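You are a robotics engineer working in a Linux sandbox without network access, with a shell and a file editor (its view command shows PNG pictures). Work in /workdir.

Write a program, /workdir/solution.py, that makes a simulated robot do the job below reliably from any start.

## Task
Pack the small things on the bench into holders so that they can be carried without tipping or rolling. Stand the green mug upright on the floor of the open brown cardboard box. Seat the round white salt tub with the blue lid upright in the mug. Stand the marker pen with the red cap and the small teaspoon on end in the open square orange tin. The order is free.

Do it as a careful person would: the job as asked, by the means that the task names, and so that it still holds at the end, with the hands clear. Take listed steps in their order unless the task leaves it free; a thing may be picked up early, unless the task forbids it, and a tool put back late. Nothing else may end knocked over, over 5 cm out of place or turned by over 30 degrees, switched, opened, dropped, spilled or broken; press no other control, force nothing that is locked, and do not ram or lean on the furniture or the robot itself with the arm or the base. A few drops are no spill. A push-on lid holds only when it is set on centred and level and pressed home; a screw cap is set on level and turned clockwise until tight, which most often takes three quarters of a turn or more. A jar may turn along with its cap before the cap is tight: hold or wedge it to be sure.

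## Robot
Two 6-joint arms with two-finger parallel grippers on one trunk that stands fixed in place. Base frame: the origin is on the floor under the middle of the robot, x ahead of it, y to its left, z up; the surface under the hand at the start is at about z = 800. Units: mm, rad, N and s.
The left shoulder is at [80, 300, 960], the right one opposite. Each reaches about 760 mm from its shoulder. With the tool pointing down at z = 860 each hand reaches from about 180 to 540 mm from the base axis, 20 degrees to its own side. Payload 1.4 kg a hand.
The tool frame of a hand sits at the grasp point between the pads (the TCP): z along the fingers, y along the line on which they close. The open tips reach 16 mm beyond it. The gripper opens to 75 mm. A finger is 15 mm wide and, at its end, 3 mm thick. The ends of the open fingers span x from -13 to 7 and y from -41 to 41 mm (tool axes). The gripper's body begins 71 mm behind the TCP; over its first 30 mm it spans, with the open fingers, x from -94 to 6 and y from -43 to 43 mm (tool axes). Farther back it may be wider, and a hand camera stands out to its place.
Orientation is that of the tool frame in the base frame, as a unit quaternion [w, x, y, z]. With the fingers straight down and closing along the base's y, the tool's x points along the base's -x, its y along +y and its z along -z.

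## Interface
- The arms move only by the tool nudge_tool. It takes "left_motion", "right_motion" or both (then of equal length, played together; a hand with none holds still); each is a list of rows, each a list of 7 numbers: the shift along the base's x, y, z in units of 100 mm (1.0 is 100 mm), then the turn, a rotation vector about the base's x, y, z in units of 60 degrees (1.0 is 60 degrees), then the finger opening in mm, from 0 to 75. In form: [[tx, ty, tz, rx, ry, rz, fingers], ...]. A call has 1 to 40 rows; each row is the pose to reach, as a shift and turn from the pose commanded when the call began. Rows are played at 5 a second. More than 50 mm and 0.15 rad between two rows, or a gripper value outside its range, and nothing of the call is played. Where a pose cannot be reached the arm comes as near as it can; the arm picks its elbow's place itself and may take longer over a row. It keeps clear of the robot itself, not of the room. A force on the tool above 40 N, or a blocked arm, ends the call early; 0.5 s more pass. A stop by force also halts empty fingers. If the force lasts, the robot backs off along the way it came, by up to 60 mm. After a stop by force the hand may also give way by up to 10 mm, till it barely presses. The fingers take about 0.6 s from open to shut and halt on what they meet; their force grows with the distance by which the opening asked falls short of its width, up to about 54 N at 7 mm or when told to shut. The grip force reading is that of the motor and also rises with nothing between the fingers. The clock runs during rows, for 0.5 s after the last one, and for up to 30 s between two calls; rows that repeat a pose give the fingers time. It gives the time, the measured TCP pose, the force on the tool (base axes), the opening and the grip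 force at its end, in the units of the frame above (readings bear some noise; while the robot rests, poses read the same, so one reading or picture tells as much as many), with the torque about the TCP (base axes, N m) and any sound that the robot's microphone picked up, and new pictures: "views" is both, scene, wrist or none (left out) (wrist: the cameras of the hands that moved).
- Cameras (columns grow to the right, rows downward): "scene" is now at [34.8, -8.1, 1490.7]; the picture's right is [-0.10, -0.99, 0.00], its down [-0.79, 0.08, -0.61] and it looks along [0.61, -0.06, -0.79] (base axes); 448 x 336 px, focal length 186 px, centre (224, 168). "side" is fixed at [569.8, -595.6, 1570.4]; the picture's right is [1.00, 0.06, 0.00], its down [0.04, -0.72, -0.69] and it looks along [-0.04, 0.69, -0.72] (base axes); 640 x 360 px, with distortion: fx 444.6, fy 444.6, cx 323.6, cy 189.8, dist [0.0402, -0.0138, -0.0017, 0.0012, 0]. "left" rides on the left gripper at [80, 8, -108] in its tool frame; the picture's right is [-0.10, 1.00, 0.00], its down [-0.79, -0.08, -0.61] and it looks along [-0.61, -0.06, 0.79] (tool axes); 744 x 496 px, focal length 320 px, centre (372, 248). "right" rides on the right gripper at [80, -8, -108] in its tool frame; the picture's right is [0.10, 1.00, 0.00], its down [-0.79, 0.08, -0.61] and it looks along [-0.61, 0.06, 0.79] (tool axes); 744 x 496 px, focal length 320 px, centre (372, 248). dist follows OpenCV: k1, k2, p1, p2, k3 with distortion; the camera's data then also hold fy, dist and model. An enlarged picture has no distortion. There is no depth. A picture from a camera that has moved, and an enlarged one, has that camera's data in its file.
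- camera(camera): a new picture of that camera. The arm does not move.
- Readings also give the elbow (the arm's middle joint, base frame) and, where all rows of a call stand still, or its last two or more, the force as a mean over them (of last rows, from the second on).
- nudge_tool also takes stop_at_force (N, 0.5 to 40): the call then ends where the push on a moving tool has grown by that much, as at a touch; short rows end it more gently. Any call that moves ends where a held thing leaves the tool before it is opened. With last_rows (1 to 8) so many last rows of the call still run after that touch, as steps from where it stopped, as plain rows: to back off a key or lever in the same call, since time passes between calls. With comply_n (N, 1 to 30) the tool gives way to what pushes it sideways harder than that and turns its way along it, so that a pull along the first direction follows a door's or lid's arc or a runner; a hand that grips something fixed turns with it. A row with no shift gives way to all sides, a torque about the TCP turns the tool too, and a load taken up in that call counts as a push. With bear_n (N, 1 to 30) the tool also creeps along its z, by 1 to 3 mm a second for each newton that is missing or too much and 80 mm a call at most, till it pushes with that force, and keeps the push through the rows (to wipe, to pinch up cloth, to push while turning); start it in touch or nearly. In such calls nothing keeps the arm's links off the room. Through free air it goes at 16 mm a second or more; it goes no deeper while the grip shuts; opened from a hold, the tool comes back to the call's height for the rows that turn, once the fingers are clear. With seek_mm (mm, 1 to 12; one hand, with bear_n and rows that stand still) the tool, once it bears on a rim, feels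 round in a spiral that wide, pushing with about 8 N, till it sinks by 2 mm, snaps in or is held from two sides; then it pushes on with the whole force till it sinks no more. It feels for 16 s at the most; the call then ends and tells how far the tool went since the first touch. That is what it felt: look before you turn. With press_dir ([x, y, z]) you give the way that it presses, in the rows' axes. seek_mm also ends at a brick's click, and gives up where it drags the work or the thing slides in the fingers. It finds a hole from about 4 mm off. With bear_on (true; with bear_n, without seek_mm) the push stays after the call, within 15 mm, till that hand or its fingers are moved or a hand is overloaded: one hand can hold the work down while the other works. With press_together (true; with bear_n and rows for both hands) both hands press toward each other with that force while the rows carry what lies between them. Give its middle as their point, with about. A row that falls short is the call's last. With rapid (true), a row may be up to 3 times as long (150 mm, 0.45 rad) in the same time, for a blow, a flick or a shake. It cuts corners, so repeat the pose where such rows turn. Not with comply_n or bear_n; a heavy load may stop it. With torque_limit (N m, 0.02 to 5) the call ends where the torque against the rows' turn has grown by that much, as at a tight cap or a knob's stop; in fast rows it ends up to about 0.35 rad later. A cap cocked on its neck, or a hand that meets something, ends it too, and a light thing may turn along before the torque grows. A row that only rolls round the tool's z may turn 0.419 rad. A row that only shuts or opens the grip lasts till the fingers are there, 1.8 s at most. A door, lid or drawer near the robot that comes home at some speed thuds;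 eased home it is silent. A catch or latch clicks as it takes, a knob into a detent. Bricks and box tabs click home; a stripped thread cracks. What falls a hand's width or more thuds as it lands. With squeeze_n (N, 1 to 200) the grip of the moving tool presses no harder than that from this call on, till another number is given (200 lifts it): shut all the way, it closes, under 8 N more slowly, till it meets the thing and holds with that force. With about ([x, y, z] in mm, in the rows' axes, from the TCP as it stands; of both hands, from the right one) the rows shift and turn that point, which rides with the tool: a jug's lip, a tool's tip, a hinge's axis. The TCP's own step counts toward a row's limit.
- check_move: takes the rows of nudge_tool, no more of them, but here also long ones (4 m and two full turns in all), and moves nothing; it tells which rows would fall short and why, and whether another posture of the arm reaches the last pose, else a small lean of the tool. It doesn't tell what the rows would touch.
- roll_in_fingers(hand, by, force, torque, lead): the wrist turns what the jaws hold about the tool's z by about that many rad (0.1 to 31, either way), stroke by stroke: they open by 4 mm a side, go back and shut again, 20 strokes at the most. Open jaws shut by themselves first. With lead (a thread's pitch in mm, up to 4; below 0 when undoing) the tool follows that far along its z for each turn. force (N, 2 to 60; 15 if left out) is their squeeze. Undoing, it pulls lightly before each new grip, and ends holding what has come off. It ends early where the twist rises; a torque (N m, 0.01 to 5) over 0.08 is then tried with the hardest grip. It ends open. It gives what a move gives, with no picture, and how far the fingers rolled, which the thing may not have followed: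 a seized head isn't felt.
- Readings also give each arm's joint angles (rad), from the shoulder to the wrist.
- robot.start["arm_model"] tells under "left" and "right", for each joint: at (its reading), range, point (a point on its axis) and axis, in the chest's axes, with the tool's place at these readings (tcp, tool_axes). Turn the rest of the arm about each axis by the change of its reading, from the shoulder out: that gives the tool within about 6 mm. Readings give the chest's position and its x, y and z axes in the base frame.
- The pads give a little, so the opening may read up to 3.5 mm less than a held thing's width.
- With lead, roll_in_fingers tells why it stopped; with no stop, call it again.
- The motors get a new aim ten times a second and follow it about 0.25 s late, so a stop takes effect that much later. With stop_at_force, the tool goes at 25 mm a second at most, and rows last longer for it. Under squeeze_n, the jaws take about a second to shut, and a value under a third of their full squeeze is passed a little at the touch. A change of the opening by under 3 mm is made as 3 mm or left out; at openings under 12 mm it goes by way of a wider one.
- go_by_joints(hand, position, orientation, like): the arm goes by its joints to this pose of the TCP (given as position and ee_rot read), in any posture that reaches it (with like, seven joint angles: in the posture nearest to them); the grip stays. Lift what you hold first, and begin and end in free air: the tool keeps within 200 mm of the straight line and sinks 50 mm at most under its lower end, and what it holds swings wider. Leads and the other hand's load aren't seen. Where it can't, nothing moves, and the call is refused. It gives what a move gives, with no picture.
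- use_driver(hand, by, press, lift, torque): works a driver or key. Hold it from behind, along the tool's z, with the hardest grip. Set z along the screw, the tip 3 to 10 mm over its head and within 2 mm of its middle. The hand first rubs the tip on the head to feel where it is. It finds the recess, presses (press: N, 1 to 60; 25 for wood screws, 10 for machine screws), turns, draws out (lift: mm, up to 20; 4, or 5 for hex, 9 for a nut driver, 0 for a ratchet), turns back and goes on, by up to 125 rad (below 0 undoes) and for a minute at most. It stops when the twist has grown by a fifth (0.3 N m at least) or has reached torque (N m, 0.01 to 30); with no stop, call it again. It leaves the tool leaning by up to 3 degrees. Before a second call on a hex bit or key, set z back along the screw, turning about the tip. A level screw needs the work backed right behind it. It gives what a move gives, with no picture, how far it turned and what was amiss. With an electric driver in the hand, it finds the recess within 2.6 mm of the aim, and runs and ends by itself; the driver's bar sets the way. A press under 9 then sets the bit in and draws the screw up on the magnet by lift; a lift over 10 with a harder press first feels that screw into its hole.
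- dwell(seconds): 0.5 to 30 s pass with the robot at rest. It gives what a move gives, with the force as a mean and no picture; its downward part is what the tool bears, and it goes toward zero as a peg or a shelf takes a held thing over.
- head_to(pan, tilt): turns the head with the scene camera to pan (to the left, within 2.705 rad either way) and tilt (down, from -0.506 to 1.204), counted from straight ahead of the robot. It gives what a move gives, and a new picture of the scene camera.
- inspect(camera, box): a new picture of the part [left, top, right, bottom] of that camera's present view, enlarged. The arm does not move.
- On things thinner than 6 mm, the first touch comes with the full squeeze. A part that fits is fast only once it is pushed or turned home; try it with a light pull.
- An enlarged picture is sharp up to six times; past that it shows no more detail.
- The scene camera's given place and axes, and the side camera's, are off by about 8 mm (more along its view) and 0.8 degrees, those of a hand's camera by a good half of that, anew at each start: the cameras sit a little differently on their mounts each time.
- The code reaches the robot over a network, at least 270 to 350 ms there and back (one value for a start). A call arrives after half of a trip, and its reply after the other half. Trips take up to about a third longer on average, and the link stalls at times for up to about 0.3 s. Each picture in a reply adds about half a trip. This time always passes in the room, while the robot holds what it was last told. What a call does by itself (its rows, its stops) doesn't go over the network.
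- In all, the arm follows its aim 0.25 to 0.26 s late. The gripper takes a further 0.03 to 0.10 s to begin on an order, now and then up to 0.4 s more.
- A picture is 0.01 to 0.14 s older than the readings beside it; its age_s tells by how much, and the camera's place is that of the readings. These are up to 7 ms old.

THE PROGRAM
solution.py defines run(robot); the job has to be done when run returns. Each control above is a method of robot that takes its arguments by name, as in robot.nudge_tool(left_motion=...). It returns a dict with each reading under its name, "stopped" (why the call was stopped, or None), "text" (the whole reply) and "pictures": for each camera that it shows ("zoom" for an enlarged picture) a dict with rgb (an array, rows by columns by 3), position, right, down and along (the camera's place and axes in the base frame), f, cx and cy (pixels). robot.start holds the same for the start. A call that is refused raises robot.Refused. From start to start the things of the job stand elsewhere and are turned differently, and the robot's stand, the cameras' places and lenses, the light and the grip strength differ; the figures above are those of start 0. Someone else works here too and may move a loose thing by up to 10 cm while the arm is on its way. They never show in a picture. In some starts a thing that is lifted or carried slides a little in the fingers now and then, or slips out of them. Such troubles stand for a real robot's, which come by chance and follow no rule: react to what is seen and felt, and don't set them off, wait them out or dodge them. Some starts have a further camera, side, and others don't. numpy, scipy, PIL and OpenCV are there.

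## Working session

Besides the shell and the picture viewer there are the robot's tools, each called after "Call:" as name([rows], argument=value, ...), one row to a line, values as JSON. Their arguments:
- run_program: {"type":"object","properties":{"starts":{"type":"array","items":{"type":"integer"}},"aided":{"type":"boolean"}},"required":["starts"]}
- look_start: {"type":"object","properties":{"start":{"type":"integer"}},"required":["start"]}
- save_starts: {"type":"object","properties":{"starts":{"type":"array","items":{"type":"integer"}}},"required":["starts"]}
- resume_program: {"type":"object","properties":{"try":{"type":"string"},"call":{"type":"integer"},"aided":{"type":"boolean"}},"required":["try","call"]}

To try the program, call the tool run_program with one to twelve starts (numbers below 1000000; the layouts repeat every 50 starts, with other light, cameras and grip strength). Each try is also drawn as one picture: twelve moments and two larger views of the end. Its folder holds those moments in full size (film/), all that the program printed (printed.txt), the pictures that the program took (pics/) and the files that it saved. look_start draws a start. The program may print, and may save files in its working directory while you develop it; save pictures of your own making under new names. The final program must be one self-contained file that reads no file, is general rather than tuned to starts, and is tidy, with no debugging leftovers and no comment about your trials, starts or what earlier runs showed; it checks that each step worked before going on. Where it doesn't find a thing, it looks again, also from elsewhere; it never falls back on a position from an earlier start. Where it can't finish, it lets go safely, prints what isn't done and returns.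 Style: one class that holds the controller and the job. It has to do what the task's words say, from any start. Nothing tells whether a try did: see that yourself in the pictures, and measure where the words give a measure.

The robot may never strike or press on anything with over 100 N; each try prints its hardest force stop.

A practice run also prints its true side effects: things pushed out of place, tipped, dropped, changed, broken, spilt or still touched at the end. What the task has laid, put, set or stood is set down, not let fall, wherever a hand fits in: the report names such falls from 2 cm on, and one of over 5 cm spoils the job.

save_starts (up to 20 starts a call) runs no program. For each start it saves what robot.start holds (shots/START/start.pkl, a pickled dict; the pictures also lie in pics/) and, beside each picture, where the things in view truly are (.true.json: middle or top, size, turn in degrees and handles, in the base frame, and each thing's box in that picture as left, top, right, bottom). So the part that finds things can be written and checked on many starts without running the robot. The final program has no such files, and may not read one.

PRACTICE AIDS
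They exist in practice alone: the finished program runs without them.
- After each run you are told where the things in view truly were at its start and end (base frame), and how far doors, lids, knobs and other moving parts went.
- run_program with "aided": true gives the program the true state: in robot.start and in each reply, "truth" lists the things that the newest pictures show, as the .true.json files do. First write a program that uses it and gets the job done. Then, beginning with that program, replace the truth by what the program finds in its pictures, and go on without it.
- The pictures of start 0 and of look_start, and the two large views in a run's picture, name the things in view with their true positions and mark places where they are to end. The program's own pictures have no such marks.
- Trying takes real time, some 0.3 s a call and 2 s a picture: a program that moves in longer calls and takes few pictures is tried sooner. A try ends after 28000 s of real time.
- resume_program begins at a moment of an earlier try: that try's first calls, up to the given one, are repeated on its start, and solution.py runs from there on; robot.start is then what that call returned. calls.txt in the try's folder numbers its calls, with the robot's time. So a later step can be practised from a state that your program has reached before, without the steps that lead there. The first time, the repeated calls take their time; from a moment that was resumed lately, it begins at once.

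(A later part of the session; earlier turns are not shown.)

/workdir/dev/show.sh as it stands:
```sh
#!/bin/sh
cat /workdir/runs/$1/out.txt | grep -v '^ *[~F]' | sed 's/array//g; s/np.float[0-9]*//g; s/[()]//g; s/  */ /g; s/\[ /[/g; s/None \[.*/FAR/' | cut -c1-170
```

Call:
run_program(starts=[25,28,29,30,32,33,34,35])

```text
start 25: the program ran to its end; ended at 411 s after 320 calls; force stops 0; side effects: none; picture: runs/029_start25/film.png
truly, at the start (base frame, mm): mug middle [571.0, -84.0, 847.0], turned -83.0 degrees; bag box top [741.0, 240.0, 804.0], turned 11.0 degrees; salt tub middle [524.0, 111.0, 861.0], turned -38.0 degrees; marker pen middle [363.0, 95.0, 809.0], turned -139.0 degrees; black tea tin middle [414.0, -54.0, 856.0], turned -53.0 degrees; teaspoon middle [388.0, -339.0, 807.0], turned -130.0 degrees; rubber stamp middle [630.0, -540.0, 839.0], turned -90.0 degrees; left packing bench drawer middle [623.0, 138.0, 672.0], slid to 0.0 (shut 0.0, open 620.0); box for folded bags middle [741.0, 240.0, 845.0], turned 11.0 degrees; flour scoop middle [760.0, -395.0, 821.0], turned 0.0 degrees; lid middle [780.0, -230.0, 809.0], turned -90.0 degrees; right packing bench drawer middle [623.0, -578.0, 672.0], slid to 0.0 (shut 0.0, open 620.0); ink pad middle [640.0, -670.0, 808.0], turned -90.0 degrees
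truly, at the end (base frame, mm): mug middle [733.0, 237.0, 851.0], turned -24.0 degrees; bag box top [741.0, 240.0, 804.0], turned 11.0 degrees; salt tub middle [721.0, 244.0, 872.0], turned -18.0 degrees; marker pen middle [426.0, -42.0, 871.0], turned -120.0 degrees; black tea tin middle [413.0, -53.0, 856.0], turned -51.0 degrees; teaspoon middle [406.0, -58.0, 866.0], turned -54.0 degrees; rubber stamp middle [630.0, -540.0, 839.0], turned -90.0 degrees
truly, parts that move: left packing bench drawer slides from 0 (shut) to 620 (open) mm: 0 at the start, 0 to 0 on the way, 0 at the end; right packing bench drawer slides from 0 (shut) to 620 (open) mm: 0 at the start, 0 to 0 on the way, 0 at the end; spray bottle trigger turns from 0 (shut) to 20 (open) degrees: -0 at the start, -0 to -0 on the way, -0 at the end

start 28: the program ran to its end; ended at 502 s after 372 calls; force stops 0; side effects: none; picture: runs/029_start28/film.png
truly, at the start (base frame, mm): mug middle [650.0, -36.0, 847.0], turned -8.0 degrees; bag box top [632.0, 378.0, 804.0], turned -71.0 degrees; salt tub middle [427.0, 252.0, 861.0], turned -157.0 degrees; marker pen middle [496.0, 96.0, 809.0], turned -93.0 degrees; black tea tin middle [474.0, -57.0, 856.0], turned -6.0 degrees; teaspoon middle [329.0, -41.0, 807.0], turned -33.0 degrees; rubber stamp middle [580.0, -490.0, 839.0], turned -90.0 degrees; flour scoop middle [710.0, -345.0, 821.0], turned 0.0 degrees; box for folded bags middle [632.0, 378.0, 845.0], turned -71.0 degrees; right packing bench drawer middle [573.0, -528.0, 672.0], slid to 0.0 (shut 0.0, open 620.0); left packing bench drawer middle [573.0, 188.0, 672.0], slid to 0.0 (shut 0.0, open 620.0); lid middle [730.0, -180.0, 809.0], turned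 -90.0 degrees; ink pad middle [590.0, -620.0, 808.0], turned -90.0 degrees; cereal bowl middle [780.0, -510.0, 834.0], turned -90.0 degrees
truly, at the end (base frame, mm): mug middle [627.0, 349.0, 851.0], turned 28.0 degrees; bag box top [632.0, 378.0, 804.0], turned -71.0 degrees; salt tub middle [616.0, 341.0, 872.0], turned -151.0 degrees; marker pen middle [484.0, -68.0, 870.0], turned 131.0 degrees; black tea tin middle [474.0, -57.0, 856.0], turned -6.0 degrees; teaspoon middle [494.0, -55.0, 873.0], turned -58.0 degrees; rubber stamp middle [580.0, -490.0, 839.0], turned -90.0 degrees; box for folded bags middle [632.0, 378.0, 845.0], turned -71.0 degrees
truly, parts that move: right packing bench drawer slides from 0 (shut) to 620 (open) mm: 0 at the start, 0 to 0 on the way, 0 at the end; left packing bench drawer slides from 0 (shut) to 620 (open) mm: 0 at the start, 0 to 0 on the way, 0 at the end; price checker switch turns from -7 (shut) to 7 (open) degrees: -7 at the start, -7 to -7 on the way, -7 at the end

start 29: the program ran to its end; ended at 678 s after 534 calls; force stops 0; side effects: none; picture: runs/029_start29/film.png
truly, at the start (base frame, mm): mug middle [580.0, -182.0, 847.0], turned 87.0 degrees; bag box top [641.0, 148.0, 804.0], turned -20.0 degrees; salt tub middle [404.0, 195.0, 861.0], turned -129.0 degrees; marker pen middle [344.0, 31.0, 809.0], turned -98.0 degrees; black tea tin middle [414.0, -121.0, 856.0], turned -179.0 degrees; teaspoon middle [420.0, -308.0, 807.0], turned 74.0 degrees; box for folded bags middle [641.0, 148.0, 845.0], turned -20.0 degrees; lid middle [780.0, -330.0, 809.0], turned -90.0 degrees; left packing bench drawer middle [623.0, 38.0, 672.0], slid to 0.0 (shut 0.0, open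 620.0); flour scoop middle [760.0, -495.0, 821.0], turned 0.0 degrees; rubber stamp middle [630.0, -640.0, 839.0], turned -90.0 degrees
truly, at the end (base frame, mm): mug middle [644.0, 164.0, 851.0], turned 150.0 degrees; bag box top [641.0, 148.0, 804.0], turned -20.0 degrees; salt tub middle [662.0, 152.0, 872.0], turned -117.0 degrees; marker pen middle [426.0, -131.0, 870.0], turned 138.0 degrees; black tea tin middle [414.0, -121.0, 856.0], turned -179.0 degrees; teaspoon middle [422.0, -102.0, 871.0], turned 17.0 degrees
truly, parts that move: left packing bench drawer slides from 0 (shut) to 620 (open) mm: 0 at the start, 0 to 0 on the way, 0 at the end; right packing bench drawer slides from 0 (shut) to 620 (open) mm: 0 at the start, 0 to 0 on the way, 0 at the end

start 30: the program ran to its end; ended at 464 s after 353 calls; force stops 0; side effects: none; picture: runs/029_start30/film.png
truly, at the start (base frame, mm): mug middle [704.0, -36.0, 847.0], turned 15.0 degrees; bag box top [605.0, 326.0, 804.0], turned -63.0 degrees; salt tub middle [289.0, 169.0, 861.0], turned 136.0 degrees; marker pen middle [404.0, 166.0, 809.0], turned 106.0 degrees; black tea tin middle [466.0, 24.0, 856.0], turned -10.0 degrees; teaspoon middle [367.0, -179.0, 807.0], turned -22.0 degrees; box for folded bags middle [605.0, 326.0, 845.0], turned -63.0 degrees; rubber stamp middle [530.0, -540.0, 839.0], turned -90.0 degrees; flour scoop middle [660.0, -395.0, 821.0], turned 0.0 degrees; lid middle [680.0, -230.0, 809.0], turned -90.0 degrees; ink pad middle [540.0, -670.0, 808.0], turned -90.0 degrees; cereal bowl middle [730.0, -560.0, 834.0], turned -90.0 degrees
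truly, at the end (base frame, mm): mug middle [615.0, 343.0, 851.0], turned 69.0 degrees; bag box top [605.0, 326.0, 804.0], turned -63.0 degrees; salt tub middle [613.0, 327.0, 872.0], turned -174.0 degrees; marker pen middle [474.0, 10.0, 870.0], turned -56.0 degrees; black tea tin middle [466.0, 24.0, 856.0], turned -10.0 degrees; teaspoon middle [443.0, 9.0, 873.0], turned -142.0 degrees; rubber stamp middle [530.0, -540.0, 839.0], turned -90.0 degrees; box for folded bags middle [605.0, 326.0, 845.0], turned -63.0 degrees; flour scoop middle [660.0, -395.0, 821.0], turned 0.0 degrees
truly, parts that move: price checker switch turns from -7 (shut) to 7 (open) degrees: -7 at the start, -7 to -7 on the way, -7 at the end; spray bottle trigger turns from 0 (shut) to 20 (open) degrees: -0 at the start, -0 to -0 on the way, -0 at the end

start 32: the program ran to its end; ended at 492 s after 387 calls; force stops 0; side effects: none; picture: runs/029_start32/film.png
truly, at the start (base frame, mm): mug middle [632.0, -119.0, 847.0], turned -86.0 degrees; bag box top [601.0, 195.0, 804.0], turned -95.0 degrees; salt tub middle [378.0, 243.0, 861.0], turned -88.0 degrees; marker pen middle [332.0, 117.0, 809.0], turned 77.0 degrees; black tea tin middle [450.0, -107.0, 856.0], turned 37.0 degrees; teaspoon middle [501.0, -197.0, 807.0], turned -1.0 degrees; box for folded bags middle [601.0, 195.0, 845.0], turned -95.0 degrees; rubber stamp middle [630.0, -540.0, 839.0], turned -90.0 degrees; flour scoop middle [760.0, -395.0, 821.0], turned 0.0 degrees; lid middle [780.0, -230.0, 809.0], turned -90.0 degrees; left packing bench drawer middle [623.0, 138.0, 672.0], slid to 0.0 (shut 0.0, open 620.0); right packing bench drawer middle [623.0, -578.0, 672.0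], slid to 0.0 (shut 0.0, open 620.0); ink pad middle [640.0, -670.0, 808.0], turned -90.0 degrees
truly, at the end (base frame, mm): mug middle [612.0, 187.0, 851.0], turned -61.0 degrees; bag box top [601.0, 195.0, 804.0], turned -95.0 degrees; salt tub middle [606.0, 200.0, 872.0], turned -71.0 degrees; marker pen middle [472.0, -110.0, 871.0], turned 176.0 degrees; black tea tin middle [450.0, -107.0, 856.0], turned 38.0 degrees; teaspoon middle [443.0, -99.0, 865.0], turned 0.0 degrees; box for folded bags middle [601.0, 195.0, 845.0], turned -95.0 degrees; rubber stamp middle [630.0, -540.0, 839.0], turned -90.0 degrees
truly, parts that move: left packing bench drawer slides from 0 (shut) to 620 (open) mm: 0 at the start, 0 to 0 on the way, 0 at the end; right packing bench drawer slides from 0 (shut) to 620 (open) mm: 0 at the start, 0 to 0 on the way, 0 at the end

start 33: the program ran to its end; ended at 478 s after 383 calls; force stops 0; side effects: none; picture: runs/029_start33/film.png
truly, at the start (base frame, mm): mug middle [723.0, -206.0, 847.0], turned -148.0 degrees; bag box top [581.0, 187.0, 804.0], turned -98.0 degrees; salt tub middle [322.0, 133.0, 861.0], turned 114.0 degrees; marker pen middle [323.0, -149.0, 809.0], turned 92.0 degrees; black tea tin middle [496.0, -309.0, 856.0], turned -52.0 degrees; teaspoon middle [313.0, -470.0, 807.0], turned -94.0 degrees; box for folded bags middle [581.0, 187.0, 845.0], turned -98.0 degrees; lid middle [730.0, -380.0, 809.0], turned -90.0 degrees; flour scoop middle [710.0, -545.0, 821.0], turned 0.0 degrees; left packing bench drawer middle [573.0, -12.0, 672.0], slid to 0.0 (shut 0.0, open 620.0); rubber stamp middle [580.0, -690.0, 839.0], turned -90.0 degrees
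truly, at the end (base frame, mm): mug middle [574.0, 176.0, 851.0], turned -123.0 degrees; salt tub middle [588.0, 190.0, 872.0], turned 138.0 degrees; marker pen middle [510.0, -312.0, 870.0], turned -8.0 degrees; black tea tin middle [496.0, -309.0, 856.0], turned -52.0 degrees; teaspoon middle [505.0, -327.0, 873.0], turned 2.0 degrees; box for folded bags middle [581.0, 187.0, 845.0], turned -98.0 degrees
truly, parts that move: left packing bench drawer slides from 0 (shut) to 620 (open) mm: 0 at the start, 0 to 0 on the way, 0 at the end; right packing bench drawer slides from 0 (shut) to 620 (open) mm: 0 at the start, 0 to 0 on the way, 0 at the end

start 34: the program ran to its end; ended at 584 s after 454 calls; force stops 0; side effects: none; picture: runs/029_start34/film.png
truly, at the start (base frame, mm): mug middle [657.0, 64.0, 847.0], turned -83.0 degrees; bag box top [733.0, 349.0, 804.0], turned 60.0 degrees; salt tub middle [440.0, 301.0, 861.0], turned -141.0 degrees; marker pen middle [524.0, 139.0, 809.0], turned 31.0 degrees; black tea tin middle [524.0, -128.0, 856.0], turned 103.0 degrees; teaspoon middle [417.0, -54.0, 807.0], turned -80.0 degrees; rubber stamp middle [630.0, -490.0, 839.0], turned -90.0 degrees; left packing bench drawer middle [623.0, 188.0, 672.0], slid to 0.0 (shut 0.0, open 620.0); box for folded bags middle [733.0, 349.0, 845.0], turned 60.0 degrees; flour scoop middle [760.0, -345.0, 821.0], turned 0.0 degrees; right packing bench drawer middle [623.0, -528.0, 672.0], slid to 0.0 (shut 0.0, open 620.0); ink pad middle [640.0, -620.0, 808.0], turned -90.0 degrees; lid middle [780.0, -180.0, 809.0], turned -90.0 degrees
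truly, at the end (base frame, mm): mug middle [705.0, 347.0, 851.0], turned -11.0 degrees; bag box top [733.0, 349.0, 804.0], turned 60.0 degrees; salt tub middle [691.0, 352.0, 872.0], turned -135.0 degrees; marker pen middle [509.0, -118.0, 870.0], turned -25.0 degrees; black tea tin middle [524.0, -128.0, 856.0], turned 103.0 degrees; teaspoon middle [539.0, -125.0, 867.0], turned 106.0 degrees; rubber stamp middle [630.0, -490.0, 839.0], turned -90.0 degrees
truly, parts that move: left packing bench drawer slides from 0 (shut) to 620 (open) mm: 0 at the start, 0 to 0 on the way, 0 at the end; right packing bench drawer slides from 0 (shut) to 620 (open) mm: 0 at the start, 0 to 0 on the way, 0 at the end; price checker switch turns from -7 (shut) to 7 (open) degrees: -7 at the start, -7 to -7 on the way, -7 at the end; spray bottle trigger turns from 0 (shut) to 20 (open) degrees: -0 at the start, -0 to -0 on the way, -0 at the end; top steel chest drawer slides from 0 (shut) to 455 (open) mm: 0 at the start, 0 to 0 on the way, 0 at the end

start 35: the program ran to its end; ended at 526 s after 413 calls; force stops 0; side effects: none; picture: runs/029_start35/film.png
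truly, at the start (base frame, mm): mug middle [743.0, -122.0, 847.0], turned 104.0 degrees; bag box top [681.0, 172.0, 804.0], turned -110.0 degrees; salt tub middle [410.0, 143.0, 861.0], turned -13.0 degrees; marker pen middle [350.0, -106.0, 809.0], turned 36.0 degrees; black tea tin middle [550.0, -255.0, 856.0], turned -11.0 degrees; teaspoon middle [400.0, -240.0, 807.0], turned -110.0 degrees; box for folded bags middle [681.0, 172.0, 845.0], turned -110.0 degrees; rubber stamp middle [630.0, -590.0, 839.0], turned -90.0 degrees; left packing bench drawer middle [623.0, 88.0, 672.0], slid to 0.0 (shut 0.0, open 620.0); flour scoop middle [760.0, -445.0, 821.0], turned 0.0 degrees; lid middle [780.0, -280.0, 809.0], turned -90.0 degrees; right packing bench drawer middle [623.0, -628.0, 672.0], slid to 0.0 (shut 0.0, open 620.0)
truly, at the end (base frame, mm): mug middle [650.0, 195.0, 851.0], turned 81.0 degrees; bag box top [682.0, 172.0, 804.0], turned -110.0 degrees; salt tub middle [649.0, 178.0, 872.0], turned -2.0 degrees; marker pen middle [562.0, -249.0, 870.0], turned 37.0 degrees; black tea tin middle [550.0, -255.0, 856.0], turned -11.0 degrees; teaspoon middle [570.0, -265.0, 874.0], turned 37.0 degrees
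truly, parts that move: left packing bench drawer slides from 0 (shut) to 620 (open) mm: 0 at the start, 0 to 0 on the way, 0 at the end; right packing bench drawer slides from 0 (shut) to 620 (open) mm: 0 at the start, 0 to 0 on the way, 0 at the end; price checker switch turns from -7 (shut) to 7 (open) degrees: -7 at the start, -7 to -7 on the way, -7 at the end
```

```bash
cd /workdir/dev; cat sum.py; python3 sum.py 029
```

```text
import sys,glob,re
for d in sorted(glob.glob(f'/workdir/runs/{sys.argv[1]}_*'),key=lambda x:int(x.split('start')[1])):
    o=[];far=0
    try: lines=open(d+'/out.txt').read().split('\n')
    except Exception: print(d,'no out');continue
    for l in lines:
        l=l.strip()
        if l.startswith('!!') and ' None [' in l: far+=1;continue
        if l.startswith('Trouble') and 'was stopped' in l: continue
        if l.startswith(('MOVE','TOW')): l=re.sub(r'\[.*?\]','',l).replace('MOVE ','').replace('left','L').replace('right','R').replace('call ','@');l=re.sub(' +',' ',l).replace('/-0 ',' ').replace('/0 @',' @')
        elif l.startswith(('!!','Trouble','Trying','Giving','Not done','All is','cpu')) or 'Error' in l: l=re.sub(r'\.\d{3,}','',l.replace('the commanded pose is now the measured one',''))[:90]
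        else: continue
        if far: o.append(f'FAR{far}');far=0
        o.append(l)
    s=' | '.join(o)
    print(d.split('start')[1]+':',s if len(s)<1300 else s[:900]+' ..... '+s[-300:])
25: mug L 3.0 -28/58 @58 | FAR1 | tub L 5.7 -29/70 @121 | pen L 1.9 41/-14 @187 | spoon R 7.5 -129/0 @244 | All is packed. | cpu 53 MB 384
28: mug L 2.2 -24/58 @56 | tub L 5.8 -1/70 @110 | pen L 2.6 87/-7 @168 | spoon L 11.1 relay -33/14 @244 | spoon L 4.6 -15/0 @292 | All is packed. | cpu 58 MB 396
29: mug R 7.8 relay 43/40 @57 | mug L 0.7 -31/50 @107 | tub L 6.2 -28/70 @167 | pen L 2.9 82/-21 @222 | spoon R 15.4 relay 74/14 @295 | spoon R 7.7 -90/-21 @366 | !! 388 stopped in row 5 (right hand): the held thing left the tool;  [] | spoon R 7.3 -89/-14 @412 | !! 430 stopped in row 5 (right hand): the held thing left the tool;  [] | spoon R 6.7 -88/-7 @455 | All is packed. | cpu 93 MB 402
30: mug R 8.2 relay 40/58 @58 | mug L 0.2 -38/40 @108 | tub L 7.6 -47/54 @163 | pen L 3.1 106/-21 @216 | spoon R 8.5 -22/0 @275 | All is packed. | cpu 55 MB 385
32: mug L 8.9 -52/66 @55 | tub L 6.5 -20/62 @121 | !! 142 stopped in row 5 (left hand): the held thing left the tool;  [] | tub L 6.8 -28/62 @165 | pen L 1.8 -104/-14 @214 | spoon R 13.1 relay -2/28 @268 | spoon R 5.9 -45/0 @315 | All is packed. | cpu 65 MB 400
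33: mug R 10.5 relay 28/58 @59 | mug L 0.1 -30/40 @122 | tub L 7.1 -36/54 @186 | pen R 1.7 92/-14 @251 | spoon R 5.7 -93/-7 @309 | All is packed. | cpu 53 MB 394
34: mug L 3.8 -38/58 @56 | tub L 5.7 3/70 @113 | pen R 8.5 30/42 @172 | spoon L 14.0 relay -80/21 @257 | !! 282 stopped in row 6 (left hand): the held thing left the tool;  [] | Trying again: the left arm was stopped (stopped in row 6 (left hand): the held thing left  | Trouble: the spoon does not show in the hand. | spoon R 13.6 relay -70/-7 @325 | spoon R 5.9 -15/0 @379 | All is packed. | cpu 66 MB 385
35: mug R 14.4 relay -1/66 @55 | mug L 1.0 -14/50 @109 | tub L 5.7 -24/70 @177 | !! 204 stopped in row 8 (left hand): the held thing left the tool;  [] | Trying again: the left arm was stopped (stopped in row 8 (left hand): the held thing left  | Trouble: the tub does not show in the hand. | tub L 5.7 -18/70 @238 | pen R 2.1 35/0 @288 | spoon R 7.4 -109/-14 @340 | All is packed. | cpu 54 MB 392
```

Call:
run_program(starts=[36,37,38,39,103,105,107,120,131])

```text
start 36: the program ran to its end; ended at 536 s after 396 calls; force stops 0; side effects: none; picture: runs/030_start36/film.png
truly, at the start (base frame, mm): mug middle [685.0, -81.0, 847.0], turned 33.0 degrees; bag box top [646.0, 326.0, 804.0], turned -84.0 degrees; salt tub middle [370.0, 113.0, 861.0], turned -164.0 degrees; marker pen middle [462.0, 20.0, 809.0], turned -31.0 degrees; black tea tin middle [514.0, -196.0, 856.0], turned -24.0 degrees; teaspoon middle [394.0, -109.0, 807.0], turned 86.0 degrees; box for folded bags middle [646.0, 326.0, 845.0], turned -84.0 degrees; rubber stamp middle [580.0, -540.0, 839.0], turned -90.0 degrees; flour scoop middle [710.0, -395.0, 821.0], turned 0.0 degrees; lid middle [730.0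, -230.0, 809.0], turned -90.0 degrees; ink pad middle [590.0, -670.0, 808.0], turned -90.0 degrees
truly, at the end (base frame, mm): mug middle [602.0, 337.0, 851.0], turned 123.0 degrees; bag box top [646.0, 326.0, 804.0], turned -84.0 degrees; salt tub middle [615.0, 322.0, 872.0], turned -136.0 degrees; marker pen middle [533.0, -189.0, 870.0], turned -154.0 degrees; black tea tin middle [518.0, -196.0, 856.0], turned -22.0 degrees; teaspoon middle [514.0, -204.0, 866.0], turned 11.0 degrees; rubber stamp middle [580.0, -540.0, 839.0], turned -90.0 degrees; box for folded bags middle [646.0, 326.0, 845.0], turned -84.0 degrees
truly, parts that move: price checker switch turns from -7 (shut) to 7 (open) degrees: -7 at the start, -7 to -7 on the way, -7 at the end; left packing bench drawer slides from 0 (shut) to 620 (open) mm: 0 at the start, 0 to 0 on the way, 0 at the end

start 37: the program ran to its end; ended at 661 s after 487 calls; force stops 0; side effects: none; picture: runs/030_start37/film.png
truly, at the start (base frame, mm): mug middle [722.0, -147.0, 847.0], turned -105.0 degrees; bag box top [652.0, 105.0, 804.0], turned 61.0 degrees; salt tub middle [391.0, 85.0, 861.0], turned -178.0 degrees; marker pen middle [320.0, 43.0, 809.0], turned 93.0 degrees; black tea tin middle [534.0, -150.0, 856.0], turned -114.0 degrees; teaspoon middle [462.0, -294.0, 807.0], turned 148.0 degrees; box for folded bags middle [652.0, 105.0, 845.0], turned 61.0 degrees; rubber stamp middle [630.0, -590.0, 839.0], turned -90.0 degrees; left packing bench drawer middle [623.0, 88.0, 672.0], slid to 0.0 (shut 0.0, open 620.0); flour scoop middle [760.0, -445.0, 821.0], turned 0.0 degrees; lid middle [780.0, -280.0, 809.0], turned -90.0 degrees; right packing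 bench drawer middle [623.0, -628.0, 672.0], slid to 0.0 (shut 0.0, open 620.0)
truly, at the end (base frame, mm): mug middle [646.0, 101.0, 851.0], turned -81.0 degrees; bag box top [652.0, 105.0, 804.0], turned 61.0 degrees; salt tub middle [645.0, 118.0, 872.0], turned -164.0 degrees; marker pen middle [541.0, -162.0, 870.0], turned 108.0 degrees; black tea tin middle [534.0, -150.0, 856.0], turned -114.0 degrees; teaspoon middle [507.0, -159.0, 873.0], turned 27.0 degrees
truly, parts that move: left packing bench drawer slides from 0 (shut) to 620 (open) mm: 0 at the start, 0 to 0 on the way, 0 at the end; right packing bench drawer slides from 0 (shut) to 620 (open) mm: 0 at the start, 0 to 0 on the way, 0 at the end

start 38: the program ran to its end; ended at 579 s after 445 calls; force stops 0; side effects: none; picture: runs/030_start38/film.png
truly, at the start (base frame, mm): mug middle [686.0, -175.0, 847.0], turned -13.0 degrees; bag box top [685.0, 101.0, 804.0], turned 143.0 degrees; salt tub middle [319.0, 190.0, 861.0], turned -81.0 degrees; marker pen middle [342.0, 17.0, 809.0], turned -140.0 degrees; black tea tin middle [364.0, -119.0, 856.0], turned 11.0 degrees; teaspoon middle [365.0, -275.0, 807.0], turned 110.0 degrees; lid middle [730.0, -280.0, 809.0], turned -90.0 degrees; flour scoop middle [710.0, -445.0, 821.0], turned 0.0 degrees; rubber stamp middle [580.0, -590.0, 839.0], turned -90.0 degrees; left packing bench drawer middle [573.0, 88.0, 672.0], slid to 0.0 (shut 0.0, open 620.0); box for folded bags middle [685.0, 101.0, 845.0], turned 143.0 degrees
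truly, at the end (base frame, mm): mug middle [661.0, 99.0, 851.0], turned 43.0 degrees; bag box top [685.0, 101.0, 804.0], turned 143.0 degrees; salt tub middle [648.0, 83.0, 872.0], turned -104.0 degrees; marker pen middle [365.0, -125.0, 871.0], turned -54.0 degrees; black tea tin middle [363.0, -120.0, 856.0], turned 10.0 degrees; teaspoon middle [380.0, -98.0, 874.0], turned 63.0 degrees; rubber stamp middle [580.0, -590.0, 839.0], turned -90.0 degrees
truly, parts that move: left packing bench drawer slides from 0 (shut) to 620 (open) mm: 0 at the start, 0 to 0 on the way, 0 at the end; price checker switch turns from -7 (shut) to 7 (open) degrees: -7 at the start, -7 to -7 on the way, -7 at the end; right packing bench drawer slides from 0 (shut) to 620 (open) mm: 0 at the start, 0 to 0 on the way, 0 at the end

start 39: the program ran to its end; ended at 546 s after 404 calls; force stops 0; side effects: none; picture: runs/030_start39/film.png
truly, at the start (base frame, mm): mug middle [680.0, 30.0, 847.0], turned -108.0 degrees; salt tub middle [388.0, 97.0, 861.0], turned -98.0 degrees; marker pen middle [551.0, 9.0, 809.0], turned 99.0 degrees; black tea tin middle [444.0, -101.0, 856.0], turned -152.0 degrees; teaspoon middle [490.0, -260.0, 807.0], turned 91.0 degrees; box for folded bags middle [698.0, 281.0, 845.0], turned 12.0 degrees; rubber stamp middle [630.0, -540.0, 839.0], turned -90.0 degrees; left packing bench drawer middle [623.0, 138.0, 672.0], slid to 0.0 (shut 0.0, open 620.0); flour scoop middle [760.0, -395.0, 821.0], turned 0.0 degrees; lid middle [780.0, -230.0, 809.0], turned -90.0 degrees; right packing bench drawer middle [623.0, -578.0, 672.0], slid to 0.0 (shut 0.0, open 620.0); ink pad middle [640.0, -670.0, 808.0], turned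 -90.0 degrees
truly, at the end (base frame, mm): mug middle [702.0, 275.0, 851.0], turned -59.0 degrees; salt tub middle [695.0, 291.0, 872.0], turned -68.0 degrees; marker pen middle [451.0, -79.0, 871.0], turned 86.0 degrees; black tea tin middle [446.0, -96.0, 856.0], turned -144.0 degrees; teaspoon middle [435.0, -82.0, 873.0], turned 57.0 degrees; rubber stamp middle [630.0, -540.0, 839.0], turned -90.0 degrees
truly, parts that move: left packing bench drawer slides from 0 (shut) to 620 (open) mm: 0 at the start, 0 to 0 on the way, 0 at the end; right packing bench drawer slides from 0 (shut) to 620 (open) mm: 0 at the start, 0 to 0 on the way, 0 at the end; spray bottle trigger turns from 0 (shut) to 20 (open) degrees: -0 at the start, -0 to -0 on the way, -0 at the end

start 103: the program ran to its end; ended at 994 s after 640 calls; force stops 0; side effects: none; picture: runs/030_start103/film.png
truly, at the start (base frame, mm): mug middle [763.0, -5.0, 847.0], turned -154.0 degrees; bag box top [590.0, 336.0, 804.0], turned 74.0 degrees; salt tub middle [412.0, 265.0, 861.0], turned 122.0 degrees; marker pen middle [396.0, 27.0, 809.0], turned -42.0 degrees; black tea tin middle [540.0, -98.0, 856.0], turned 117.0 degrees; teaspoon middle [457.0, -234.0, 807.0], turned -37.0 degrees; box for folded bags middle [590.0, 336.0, 845.0], turned 74.0 degrees; rubber stamp middle [680.0, -490.0, 839.0], turned -90.0 degrees; right packing bench drawer middle [673.0, -528.0, 672.0], slid to 0.0 (shut 0.0, open 620.0); flour scoop middle [810.0, -345.0, 821.0], turned 0.0 degrees; ink pad middle [690.0, -620.0, 808.0], turned -90.0 degrees; left packing bench drawer middle [673.0, 188.0, 672.0], slid to 0.0 (shut 0.0, open 620.0)
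truly, at the end (base frame, mm): mug middle [605.0, 344.0, 851.0], turned -73.0 degrees; bag box top [591.0, 336.0, 804.0], turned 74.0 degrees; salt tub middle [603.0, 363.0, 872.0], turned 130.0 degrees; marker pen middle [554.0, -101.0, 870.0], turned 160.0 degrees; black tea tin middle [540.0, -98.0, 856.0], turned 116.0 degrees; teaspoon middle [514.0, -199.0, 808.0], turned -12.0 degrees; box for folded bags middle [591.0, 336.0, 845.0], turned 74.0 degrees
truly, parts that move: right packing bench drawer slides from 0 (shut) to 620 (open) mm: 0 at the start, 0 to 0 on the way, 0 at the end; left packing bench drawer slides from 0 (shut) to 620 (open) mm: 0 at the start, 0 to 0 on the way, 0 at the end

start 105: the program ran to its end; ended at 534 s after 411 calls; force stops 0; side effects: none; picture: runs/030_start105/film.png
truly, at the start (base frame, mm): mug middle [753.0, 47.0, 847.0], turned 8.0 degrees; bag box top [627.0, 284.0, 804.0], turned 175.0 degrees; salt tub middle [409.0, 169.0, 861.0], turned 7.0 degrees; marker pen middle [395.0, 21.0, 809.0], turned 20.0 degrees; black tea tin middle [484.0, -229.0, 856.0], turned -2.0 degrees; teaspoon middle [341.0, -314.0, 807.0], turned 86.0 degrees; box for folded bags middle [627.0, 284.0, 845.0], turned 175.0 degrees; left packing bench drawer middle [573.0, 138.0, 672.0], slid to 0.0 (shut 0.0, open 620.0); rubber stamp middle [580.0, -540.0, 839.0], turned -90.0 degrees; flour scoop middle [710.0, -395.0, 821.0], turned 0.0 degrees; lid middle [730.0, -230.0, 809.0], turned -90.0 degrees; right packing bench drawer middle [573.0, -578.0, 672.0], slid to 0.0 (shut 0.0, open 620.0)
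truly, at the end (base frame, mm): mug middle [629.0, 261.0, 851.0], turned 30.0 degrees; bag box top [627.0, 284.0, 804.0], turned 175.0 degrees; salt tub middle [616.0, 253.0, 872.0], turned 22.0 degrees; marker pen middle [488.0, -230.0, 871.0], turned -57.0 degrees; black tea tin middle [484.0, -229.0, 856.0], turned -2.0 degrees; teaspoon middle [473.0, -245.0, 874.0], turned 19.0 degrees; rubber stamp middle [580.0, -540.0, 839.0], turned -90.0 degrees; box for folded bags middle [627.0, 284.0, 845.0], turned 175.0 degrees
truly, parts that move: left packing bench drawer slides from 0 (shut) to 620 (open) mm: 0 at the start, 0 to 0 on the way, 0 at the end; right packing bench drawer slides from 0 (shut) to 620 (open) mm: 0 at the start, 0 to 0 on the way, 0 at the end; price checker switch turns from -7 (shut) to 7 (open) degrees: -7 at the start, -7 to -7 on the way, -7 at the end

start 107: the program ran to its end; ended at 653 s after 458 calls; force stops 0; side effects: none; picture: runs/030_start107/film.png
truly, at the start (base frame, mm): mug middle [765.0, -19.0, 847.0], turned -119.0 degrees; bag box top [734.0, 351.0, 804.0], turned 163.0 degrees; salt tub middle [338.0, 289.0, 861.0], turned -137.0 degrees; marker pen middle [442.0, 71.0, 809.0], turned 26.0 degrees; black tea tin middle [542.0, -67.0, 856.0], turned -2.0 degrees; teaspoon middle [383.0, -77.0, 807.0], turned -99.0 degrees; left packing bench drawer middle [623.0, 188.0, 672.0], slid to 0.0 (shut 0.0, open 620.0); box for folded bags middle [734.0, 351.0, 845.0], turned 163.0 degrees; flour scoop middle [760.0, -345.0, 821.0], turned 0.0 degrees; right packing bench drawer middle [623.0, -528.0, 672.0], slid to 0.0 (shut 0.0, open 620.0); ink pad middle [640.0, -620.0, 808.0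], turned -90.0 degrees; lid middle [780.0, -180.0, 809.0], turned -90.0 degrees
truly, at the end (base frame, mm): mug middle [706.0, 324.0, 851.0], turned -25.0 degrees; bag box top [734.0, 351.0, 804.0], turned 163.0 degrees; salt tub middle [694.0, 333.0, 872.0], turned -165.0 degrees; marker pen middle [549.0, -47.0, 871.0], turned -139.0 degrees; black tea tin middle [542.0, -67.0, 856.0], turned -1.0 degrees; teaspoon middle [541.0, -76.0, 865.0], turned 34.0 degrees; rubber stamp middle [630.0, -490.0, 839.0], turned -90.0 degrees
truly, parts that move: left packing bench drawer slides from 0 (shut) to 620 (open) mm: 0 at the start, 0 to 0 on the way, 0 at the end; right packing bench drawer slides from 0 (shut) to 620 (open) mm: 0 at the start, 0 to 0 on the way, 0 at the end; price checker switch turns from -7 (shut) to 7 (open) degrees: -7 at the start, -7 to -7 on the way, -7 at the end; spray bottle trigger turns from 0 (shut) to 20 (open) degrees: -0 at the start, -0 to -0 on the way, -0 at the end

start 120: the program ran to its end; ended at 772 s after 591 calls; force stops 0; side effects: none; picture: runs/030_start120/film.png
truly, at the start (base frame, mm): mug middle [752.0, -69.0, 847.0], turned 90.0 degrees; bag box top [738.0, 298.0, 804.0], turned 154.0 degrees; salt tub middle [517.0, 250.0, 861.0], turned -80.0 degrees; marker pen middle [415.0, 104.0, 809.0], turned 9.0 degrees; black tea tin middle [661.0, -219.0, 856.0], turned -4.0 degrees; teaspoon middle [514.0, -281.0, 807.0], turned -158.0 degrees; box for folded bags middle [738.0, 298.0, 845.0], turned 154.0 degrees; rubber stamp middle [680.0, -590.0, 839.0], turned -90.0 degrees; left packing bench drawer middle [673.0, 88.0, 672.0], slid to 0.0 (shut 0.0, open 620.0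); flour scoop middle [810.0, -445.0, 821.0], turned 0.0 degrees; lid middle [830.0, -280.0, 809.0], turned -90.0 degrees
truly, at the end (base frame, mm): mug middle [735.0, 297.0, 851.0], turned 11.0 degrees; bag box top [738.0, 298.0, 804.0], turned 154.0 degrees; salt tub middle [720.0, 293.0, 872.0], turned -77.0 degrees; marker pen middle [670.0, -211.0, 870.0], turned 41.0 degrees; black tea tin middle [661.0, -219.0, 856.0], turned -4.0 degrees; teaspoon middle [514.0, -281.0, 807.0], turned -158.0 degrees
truly, parts that move: left packing bench drawer slides from 0 (shut) to 620 (open) mm: 0 at the start, 0 to 0 on the way, 0 at the end; spray bottle trigger turns from 0 (shut) to 20 (open) degrees: -0 at the start, -0 to -0 on the way, -0 at the end; right packing bench drawer slides from 0 (shut) to 620 (open) mm: 0 at the start, 0 to 0 on the way, 0 at the end

start 131: the program ran to its end; ended at 663 s after 513 calls; force stops 0; side effects: none; picture: runs/030_start131/film.png
truly, at the start (base frame, mm): mug middle [804.0, -62.0, 847.0], turned -28.0 degrees; bag box top [740.0, 209.0, 804.0], turned 11.0 degrees; salt tub middle [422.0, 235.0, 861.0], turned -22.0 degrees; marker pen middle [553.0, 82.0, 809.0], turned 129.0 degrees; black tea tin middle [527.0, -131.0, 856.0], turned -10.0 degrees; teaspoon middle [374.0, -154.0, 807.0], turned -178.0 degrees; rubber stamp middle [630.0, -590.0, 839.0], turned -90.0 degrees; lid middle [780.0, -280.0, 809.0], turned -90.0 degrees; flour scoop middle [760.0, -445.0, 821.0], turned 0.0 degrees; left packing bench drawer middle [623.0, 88.0, 672.0], slid to 0.0 (shut 0.0, open 620.0); box for folded bags middle [740.0, 209.0, 845.0], turned 11.0 degrees
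truly, at the end (base frame, mm): mug middle [725.0, 231.0, 851.0], turned -9.0 degrees; bag box top [740.0, 209.0, 804.0], turned 11.0 degrees; salt tub middle [709.0, 231.0, 872.0], turned -2.0 degrees; marker pen middle [542.0, -151.0, 870.0], turned 112.0 degrees; black tea tin middle [531.0, -137.0, 856.0], turned -16.0 degrees; teaspoon middle [531.0, -134.0, 866.0], turned -28.0 degrees
truly, parts that move: left packing bench drawer slides from 0 (shut) to 620 (open) mm: 0 at the start, 0 to 0 on the way, 0 at the end; price checker switch turns from -7 (shut) to 7 (open) degrees: -7 at the start, -7 to -7 on the way, -7 at the end; spray bottle trigger turns from 0 (shut) to 20 (open) degrees: -0 at the start, -0 to -0 on the way, -0 at the end
```

```bash
cd /workdir/dev; python3 sum.py 030
```

```text
36: mug R 8.1 relay 10/58 @58 | mug L 0.4 -27/40 @112 | tub L 5.8 -23/70 @170 | pen R 2.7 149/-14 @228 | spoon R 7.3 87/0 @310 | All is packed. | cpu 74 MB 393
37: mug R 13.0 relay 49/66 @55 | mug L 0.7 -2/50 @109 | tub L 5.8 -30/70 @163 | pen L 1.7 -89/-7 @219 | spoon R 13.8 relay -32/0 @297 | spoon R 7.8 75/0 @365 | !! 385 stopped in row 16 (right hand): the held thing left the tool;  [] | spoon R 18.8 -111/-7 @408 | All is packed. | cpu 107 MB 395
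38: mug R 8.3 relay 32/50 @55 | !! 81 stopped in row 5 (right hand): the held thing left the tool;  [] | mug R 8.5 relay 33/50 @105 | mug L 2.2 -35/50 @159 | tub L 8.1 6/62 @214 | pen L 2.2 39/-14 @264 | spoon R 15.7 relay -71/-14 @319 | spoon R 10.6 75/-14 @367 | All is packed. | cpu 76 MB 390
39: mug L 2.4 -12/58 @58 | FAR1 | tub L 5.7 -29/70 @125 | pen L 11.8 -81/42 @179 | spoon R 12.1 relay 92/28 @244 | spoon R 4.7 0/-7 @327 | All is packed. | cpu 87 MB 391
103: TOW L -17/69 @58 | mug L 5.8 1/58 @99 | FAR1 | tub L 6.4 1/62 @159 | pen R 4.2 139/-7 @216 | spoon R 11.7 -36/0 @304 | !! 329 stopped in row 7 (right hand): the held thing left the tool;  [] | spoon R 7.6 -32/0 @352 | !! 379 stopped in row 12 (right hand): the held thing left the tool;  [] | spoon R 17.8 relay 12/28 @411 | Trouble: the spoon is not where it was. | spoon R 26.3 -11/42 @440 | Trouble: the spoon is not where it was. | spoon R 23.4 relay 15/28 @498 | Trouble: the spoon is not where it was. | spoon R 26.2 relay 15/14 @536 | Trouble: the spoon is not where it was. | spoon R 27.9 relay 14/28 @574 | Trouble: the spoon is not where it was. | spoon R 27.7 relay 13/42 @612 | Trouble: the spoon is not where it was. | Not done: the spoon is not in the tin. | cpu 260 MB 402
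105: TOW L -32/76 @58 | mug L 0.7 -11/50 @94 | !! 123 stopped in row 5 (left hand): the held thing left the tool;  [] | mug L 1.1 -10/50 @147 | tub L 5.7 -19/70 @212 | pen L 2.7 -161/-14 @266 | spoon R 7.1 86/-7 @332 | All is packed. | cpu 70 MB 392
107: TOW R 27/69 @56 | TOW R 39/62 @96 | mug R 9.3 relay -3/50 @135 | mug L 2.6 -52/58 @196 | tub L 7.8 29/62 @263 | pen L 3.3 -154/-21 @315 | spoon R 9.5 -98/-28 @378 | All is packed. | cpu 78 MB 393
120: TOW R -5/72 @58 | mug R 12.7 relay 51/50 @103 | mug L 6.7 -21/66 @162 | tub L 5.7 -6/70 @224 | !! 246 stopped in row 5 (left hand): the held thing left the tool;  [] | tub L 5.8 0/70 @269 | pen L 7.9 relay 9/21 @326 | Trouble: the pen is not where it was. | pen L 8.2 relay -6/28 @364 | pen R 2.3 -45/-7 @419 | spoon R 13.5 relay 22/0 @482 | Trouble: the spoon is not where it was. | spoon R 15.5 relay 22/21 @495 | Trouble: the spoon is not where it was. | spoon R 14.5 relay 22/28 @508 | Trouble: the spoon is not where it was. | spoon R 18.4 relay 22/42 @527 | Trouble: the spoon is not where it was. | spoon R 19.4 relay 22/42 @540 | Trouble: the spoon is not where it was. | spoon R 19.2 relay 22/0 @553 | Trouble: the spoon is not where it was. | spoon R 22.0 relay 22/14 @566 | Trouble: the spoon is not where it was. | spoon R 23.0 relay 22/21 @579 | Trouble: the spoon is not where it was. | Not done: the spoon is not in the tin. | cpu 107 MB 389
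131: TOW R 38/76 @56 | mug R 14.4 relay 31/66 @96 | mug L 3.1 -38/58 @152 | tub L 6.0 -23/70 @211 | pen L 7.5 relay -51/28 @269 | pen L 1.5 -15/-7 @321 | Trouble: the pen is not where it was. | pen L 1.9 68/-7 @357 | spoon L 11.7 -178/-14 @430 | All is packed. | cpu 89 MB 385
```

```bash
cd /workdir/dev && ./show.sh 030_start120 | grep -e spoon -e 'take look' | tail -48 | cut -c1-130; ls /workdir/runs/030_start120/ | grep 'v04[89]'; echo; ./show.sh 030_start103 | grep -e spoon -e 'take look' | tail -42 | cut -c1-130;  ls /workdir/runs/030_start103/ | grep 'v04'
```

```text
 locate spoon [[516.6, -273.2, 800. ], -158, 0.78, 2.3]
 take look [-0.5 0.1 0.2 0. 0. 0.1] 1.0 0.99 1.0
 take look [0. 0. 0. 0. 0. 0.] 0.0 0.0 1.0
 locate spoon [[516.9, -273. , 800. ], -158, 0.77, 2.31]
 take look [-0.9 -0. 0.3 0. 0. -0.3] 1.0 0.99 1.0
 take look [0.1 0.4 -0.1 0. 0. -0. ] 1.0 0.99 1.0
 take look [0.3 -0.2 -0.2 0. 0. 0.1] 1.0 0.97 1.0
 take look [0.4 0.1 -0.3 0. 0. 0.3] 0.95 0.89 1.0
 locate spoon [[517.6, -272.7, 800. ], -158, 0.77, 2.31]
 take look [0.4 -0.7 0.1 0. 0. -0.4] 1.0 0.95 0.71
 take look [-0.2 0. 0.2 0. 0. 0.1] 0.99 0.96 0.67
 take look [-0.1 0.7 0.2 0. 0. -0.1] 1.0 0.97 0.67
 take look [-0.5 0.5 0.2 0. 0. -0. ] 1.0 0.98 0.66
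 locate spoon [[517.2, -273. , 800. ], -158, 0.79, 2.53]
MOVE spoon right 13.5 relay [51.5 0. 16. ] 22/0/0 call 482
 take look [0.1 0.1 0.2 0. 0. -0.1] 0.54 0.52 1.0
Trouble: the spoon is not where it was.
 locate spoon [[517., -273., 800.], -158, 0.8, 2.59]
MOVE spoon right 15.5 relay [-17.6 0. 17.4] 22/21/0 call 495
 take look [1.3 0.6 -0. 0. 0. -0.2] 0.54 0.57 0.88
Trouble: the spoon is not where it was.
 locate spoon [[516.5, -273.2, 800. ], -158, 0.8, 2.34]
MOVE spoon right 14.5 relay [55.3 0. 17.4] 22/28/0 call 508
 take look [-0.1 0. 0.1 0. 0. -0.2] 0.63 0.66 1.0
 take look [-0.3 -0.2 0.2 0. 0. -0.2] 0.56 0.59 1.0
Trouble: the spoon is not where it was.
 locate spoon [[516.7, -273.2, 800. ], -158, 0.81, 2.43]
MOVE spoon right 18.4 relay [-15. 0. 16.6] 22/42/0 call 527
 take look [2.4 1.4 -0.1 0. 0. -0.2] 0.71 0.64 0.85
Trouble: the spoon is not where it was.
 locate spoon [[516.6, -273.3, 800. ], -158, 0.81, 2.4]
MOVE spoon right 19.4 relay [57. 0. 16.6] 22/42/0 call 540
 take look [-0.3 -0.1 0. 0. 0. -0.3] 0.59 0.59 1.0
Trouble: the spoon is not where it was.
 locate spoon [[516.6, -273.2, 800. ], -158, 0.8, 2.4]
MOVE spoon right 19.2 relay [51.5 0. 16. ] 22/0/0 call 553
 take look [0.4 0.2 0.2 0. 0. -0.2] 0.58 0.53 1.0
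Trouble: the spoon is not where it was.
 locate spoon [[516.8, -273.1, 800. ], -158, 0.81, 2.59]
MOVE spoon right 22.0 relay [-18.5 0. 17.2] 22/14/0 call 566
 take look [1.4 0.6 0. 0. 0. -0.3] 0.58 0.55 0.88
Trouble: the spoon is not where it was.
 locate spoon [[517.2, -273. , 800. ], -158, 0.78, 2.35]
MOVE spoon right 23.0 relay [54.4 0. 17.4] 22/21/0 call 579
 take look [-0.6 -0.1 0.2 0. 0. -0.4] 0.53 0.6 1.0
Trouble: the spoon is not where it was.
 locate spoon [[516.5, -273.2, 800. ], -158, 0.8, 2.38]
Not done: the spoon is not in the tin.
v0484_take_right.jpg
v0497_take_right.jpg

MOVE spoon right 26.2 relay [-21.5 0. 17.2] 15/14/0 call 536
 take look [0.3 -5.2 -0.1 0. 0. -2.2] 0.07 0.1 1.0
Trouble: the spoon is not where it was.
 locate spoon [[576.2, -197.1, 800. ], -4, 0.21, 2.33]
 locate spoon [[574.8, -196.9, 800. ], -5, 0.21, 2.34]
 locate spoon [[508.8, -192.2, 800. ], -11, 0.52, 2.71, [328.4, 86.2, 800. ], 94, 0.32, 2.85]
 locate spoon [[513.8, -192.9, 810. ], -11, 0.64, 2.79, [508.8, -192.2, 800. ], -11, 0.52, 2.71]
 locate spoon [[922. , 242.7, 810. ], 156, 0.27, 2.8, [532.4, -147. , 800. ], -67, 0.23, 1.61]
 locate spoon [[513.8, -193. , 810. ], -11, 0.64, 2.79, [509.2, -192.2, 800. ], -11, 0.53, 2.71]
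 locate spoon [[976.5, 180. , 800. ], 171, 0.15, 1.0, [810.1, 350.8, 800. ], -177, 0.09, 0.1]
 locate spoon [[811.6, 347.3, 810. ], -173, 0.2, 0.15, [976.5, 180. , 800. ], 171, 0.15, 1.0]
 locate spoon [[547.5, -185.2, 800. ], 14, 0.4, 0.39, [734.3, -235.4, 800. ], -66, 0.26, 0.73]
 locate spoon [[601.4, -227.8, 810. ], 146, 0.57, 0.23, [514.7, -197. , 810. ], -4, 0.54, 0.51]
 locate spoon [[726.4, 484.7, 800. ], -150, 0.26, 0.27, [977.3, 184.4, 800. ], 171, 0.2, 1.0]
 locate spoon [[726.4, 484.7, 800. ], -150, 0.26, 0.27, [924.4, 529.4, 810. ], 100, 0.21, 1.0]
 locate spoon [[559.6, -186.1, 800. ], 14, 0.87, 0.26, [912.5, -386.3, 800. ], 1, 0.22, 0.91]
MOVE spoon right 27.9 relay [48.7 0. 17.4] 14/28/0 call 574
 take look [1.5 -6.8 -0. 0. 0. 0.2] 0.05 0.17 0.62
Trouble: the spoon is not where it was.
 locate spoon [[578.2, -198.6, 800. ], -6, 0.18, 2.32]
 locate spoon [[582.5, -196.7, 800. ], -4, 0.19, 2.28]
 locate spoon [[509.1, -192.2, 800. ], -11, 0.52, 2.64, [328.6, 88.4, 800. ], 93, 0.32, 2.85]
 locate spoon [[513.9, -193. , 810. ], -11, 0.65, 2.75, [509.1, -192.2, 800. ], -11, 0.52, 2.64]
 locate spoon [[637.7, -628.8, 810. ], 84, 0.43, 2.0, [918.3, 247.9, 810. ], 157, 0.31, 2.74]
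 locate spoon [[513.8, -192.9, 810. ], -11, 0.65, 2.75, [514.1, -193. , 810. ], -11, 0.64, 2.77]
 locate spoon [[807.5, 351.1, 800. ], -178, 0.07, 0.09, [729.8, -373.4, 800. ], -50, 0.04, 0.38]
 locate spoon [[815.2, 346.4, 810. ], -172, 0.28, 0.18, [917.7, 408.1, 810. ], 54, 0.25, 0.91]
 locate spoon [[340.6, -268.2, 800. ], -95, 0.33, 1.0, [731.3, -232.1, 800. ], -66, 0.27, 0.65]
 locate spoon [[516. , -196.7, 810. ], -5, 0.44, 0.5, [340.6, -268.2, 800. ], -95, 0.33, 1.0]
 locate spoon [[722.1, 481.8, 800. ], -150, 0.26, 0.23, [978.4, 183.5, 800. ], 171, 0.2, 1.0]
 locate spoon [[725.5, 486.3, 810. ], -153, 0.27, 0.27, [722.1, 481.8, 800. ], -150, 0.26, 0.23]
 locate spoon [[564.1, -186.7, 800. ], 13, 0.88, 0.22, [914.4, -387.9, 800. ], 1, 0.23, 0.91]
MOVE spoon right 27.7 relay [-25. 0. 16.6] 13/42/0 call 612
 take look [0.3 -3.6 -0.2 0. 0. -0.8] 0.09 0.16 1.0
Trouble: the spoon is not where it was.
 locate spoon [[588.7, -196.5, 800. ], -2, 0.19, 2.25]
 locate spoon [[587.8, -196.4, 800. ], -2, 0.19, 2.25]
 locate spoon [[508.9, -192.2, 800. ], -12, 0.5, 2.72, [328.6, 87.2, 800. ], 94, 0.32, 2.87]
 locate spoon [[514.2, -193.1, 810. ], -11, 0.64, 2.79, [508.9, -192.2, 800. ], -12, 0.5, 2.72]
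 locate spoon [[533.5, -152. , 810. ], -62, 0.25, 2.09, [607.5, -230.5, 810. ], 149, 0.23, 2.14]
 locate spoon [[514.3, -193.1, 810. ], -12, 0.63, 2.79, [509.1, -192.3, 800. ], -11, 0.5, 2.72]
Not done: the spoon is not in the tin.
v0402_survey_left.jpg
v0402_survey_right.jpg
v0402_survey_scene.jpg
v0413_take_right.jpg
v0440_survey_left.jpg
v0440_survey_right.jpg
v0440_survey_scene.jpg
v0442_take_right.jpg
v0449_take_right.jpg
v0453_take_right.jpg
v0459_take_right.jpg
v0489_survey_left.jpg
v0489_survey_right.jpg
v0489_survey_scene.jpg
```

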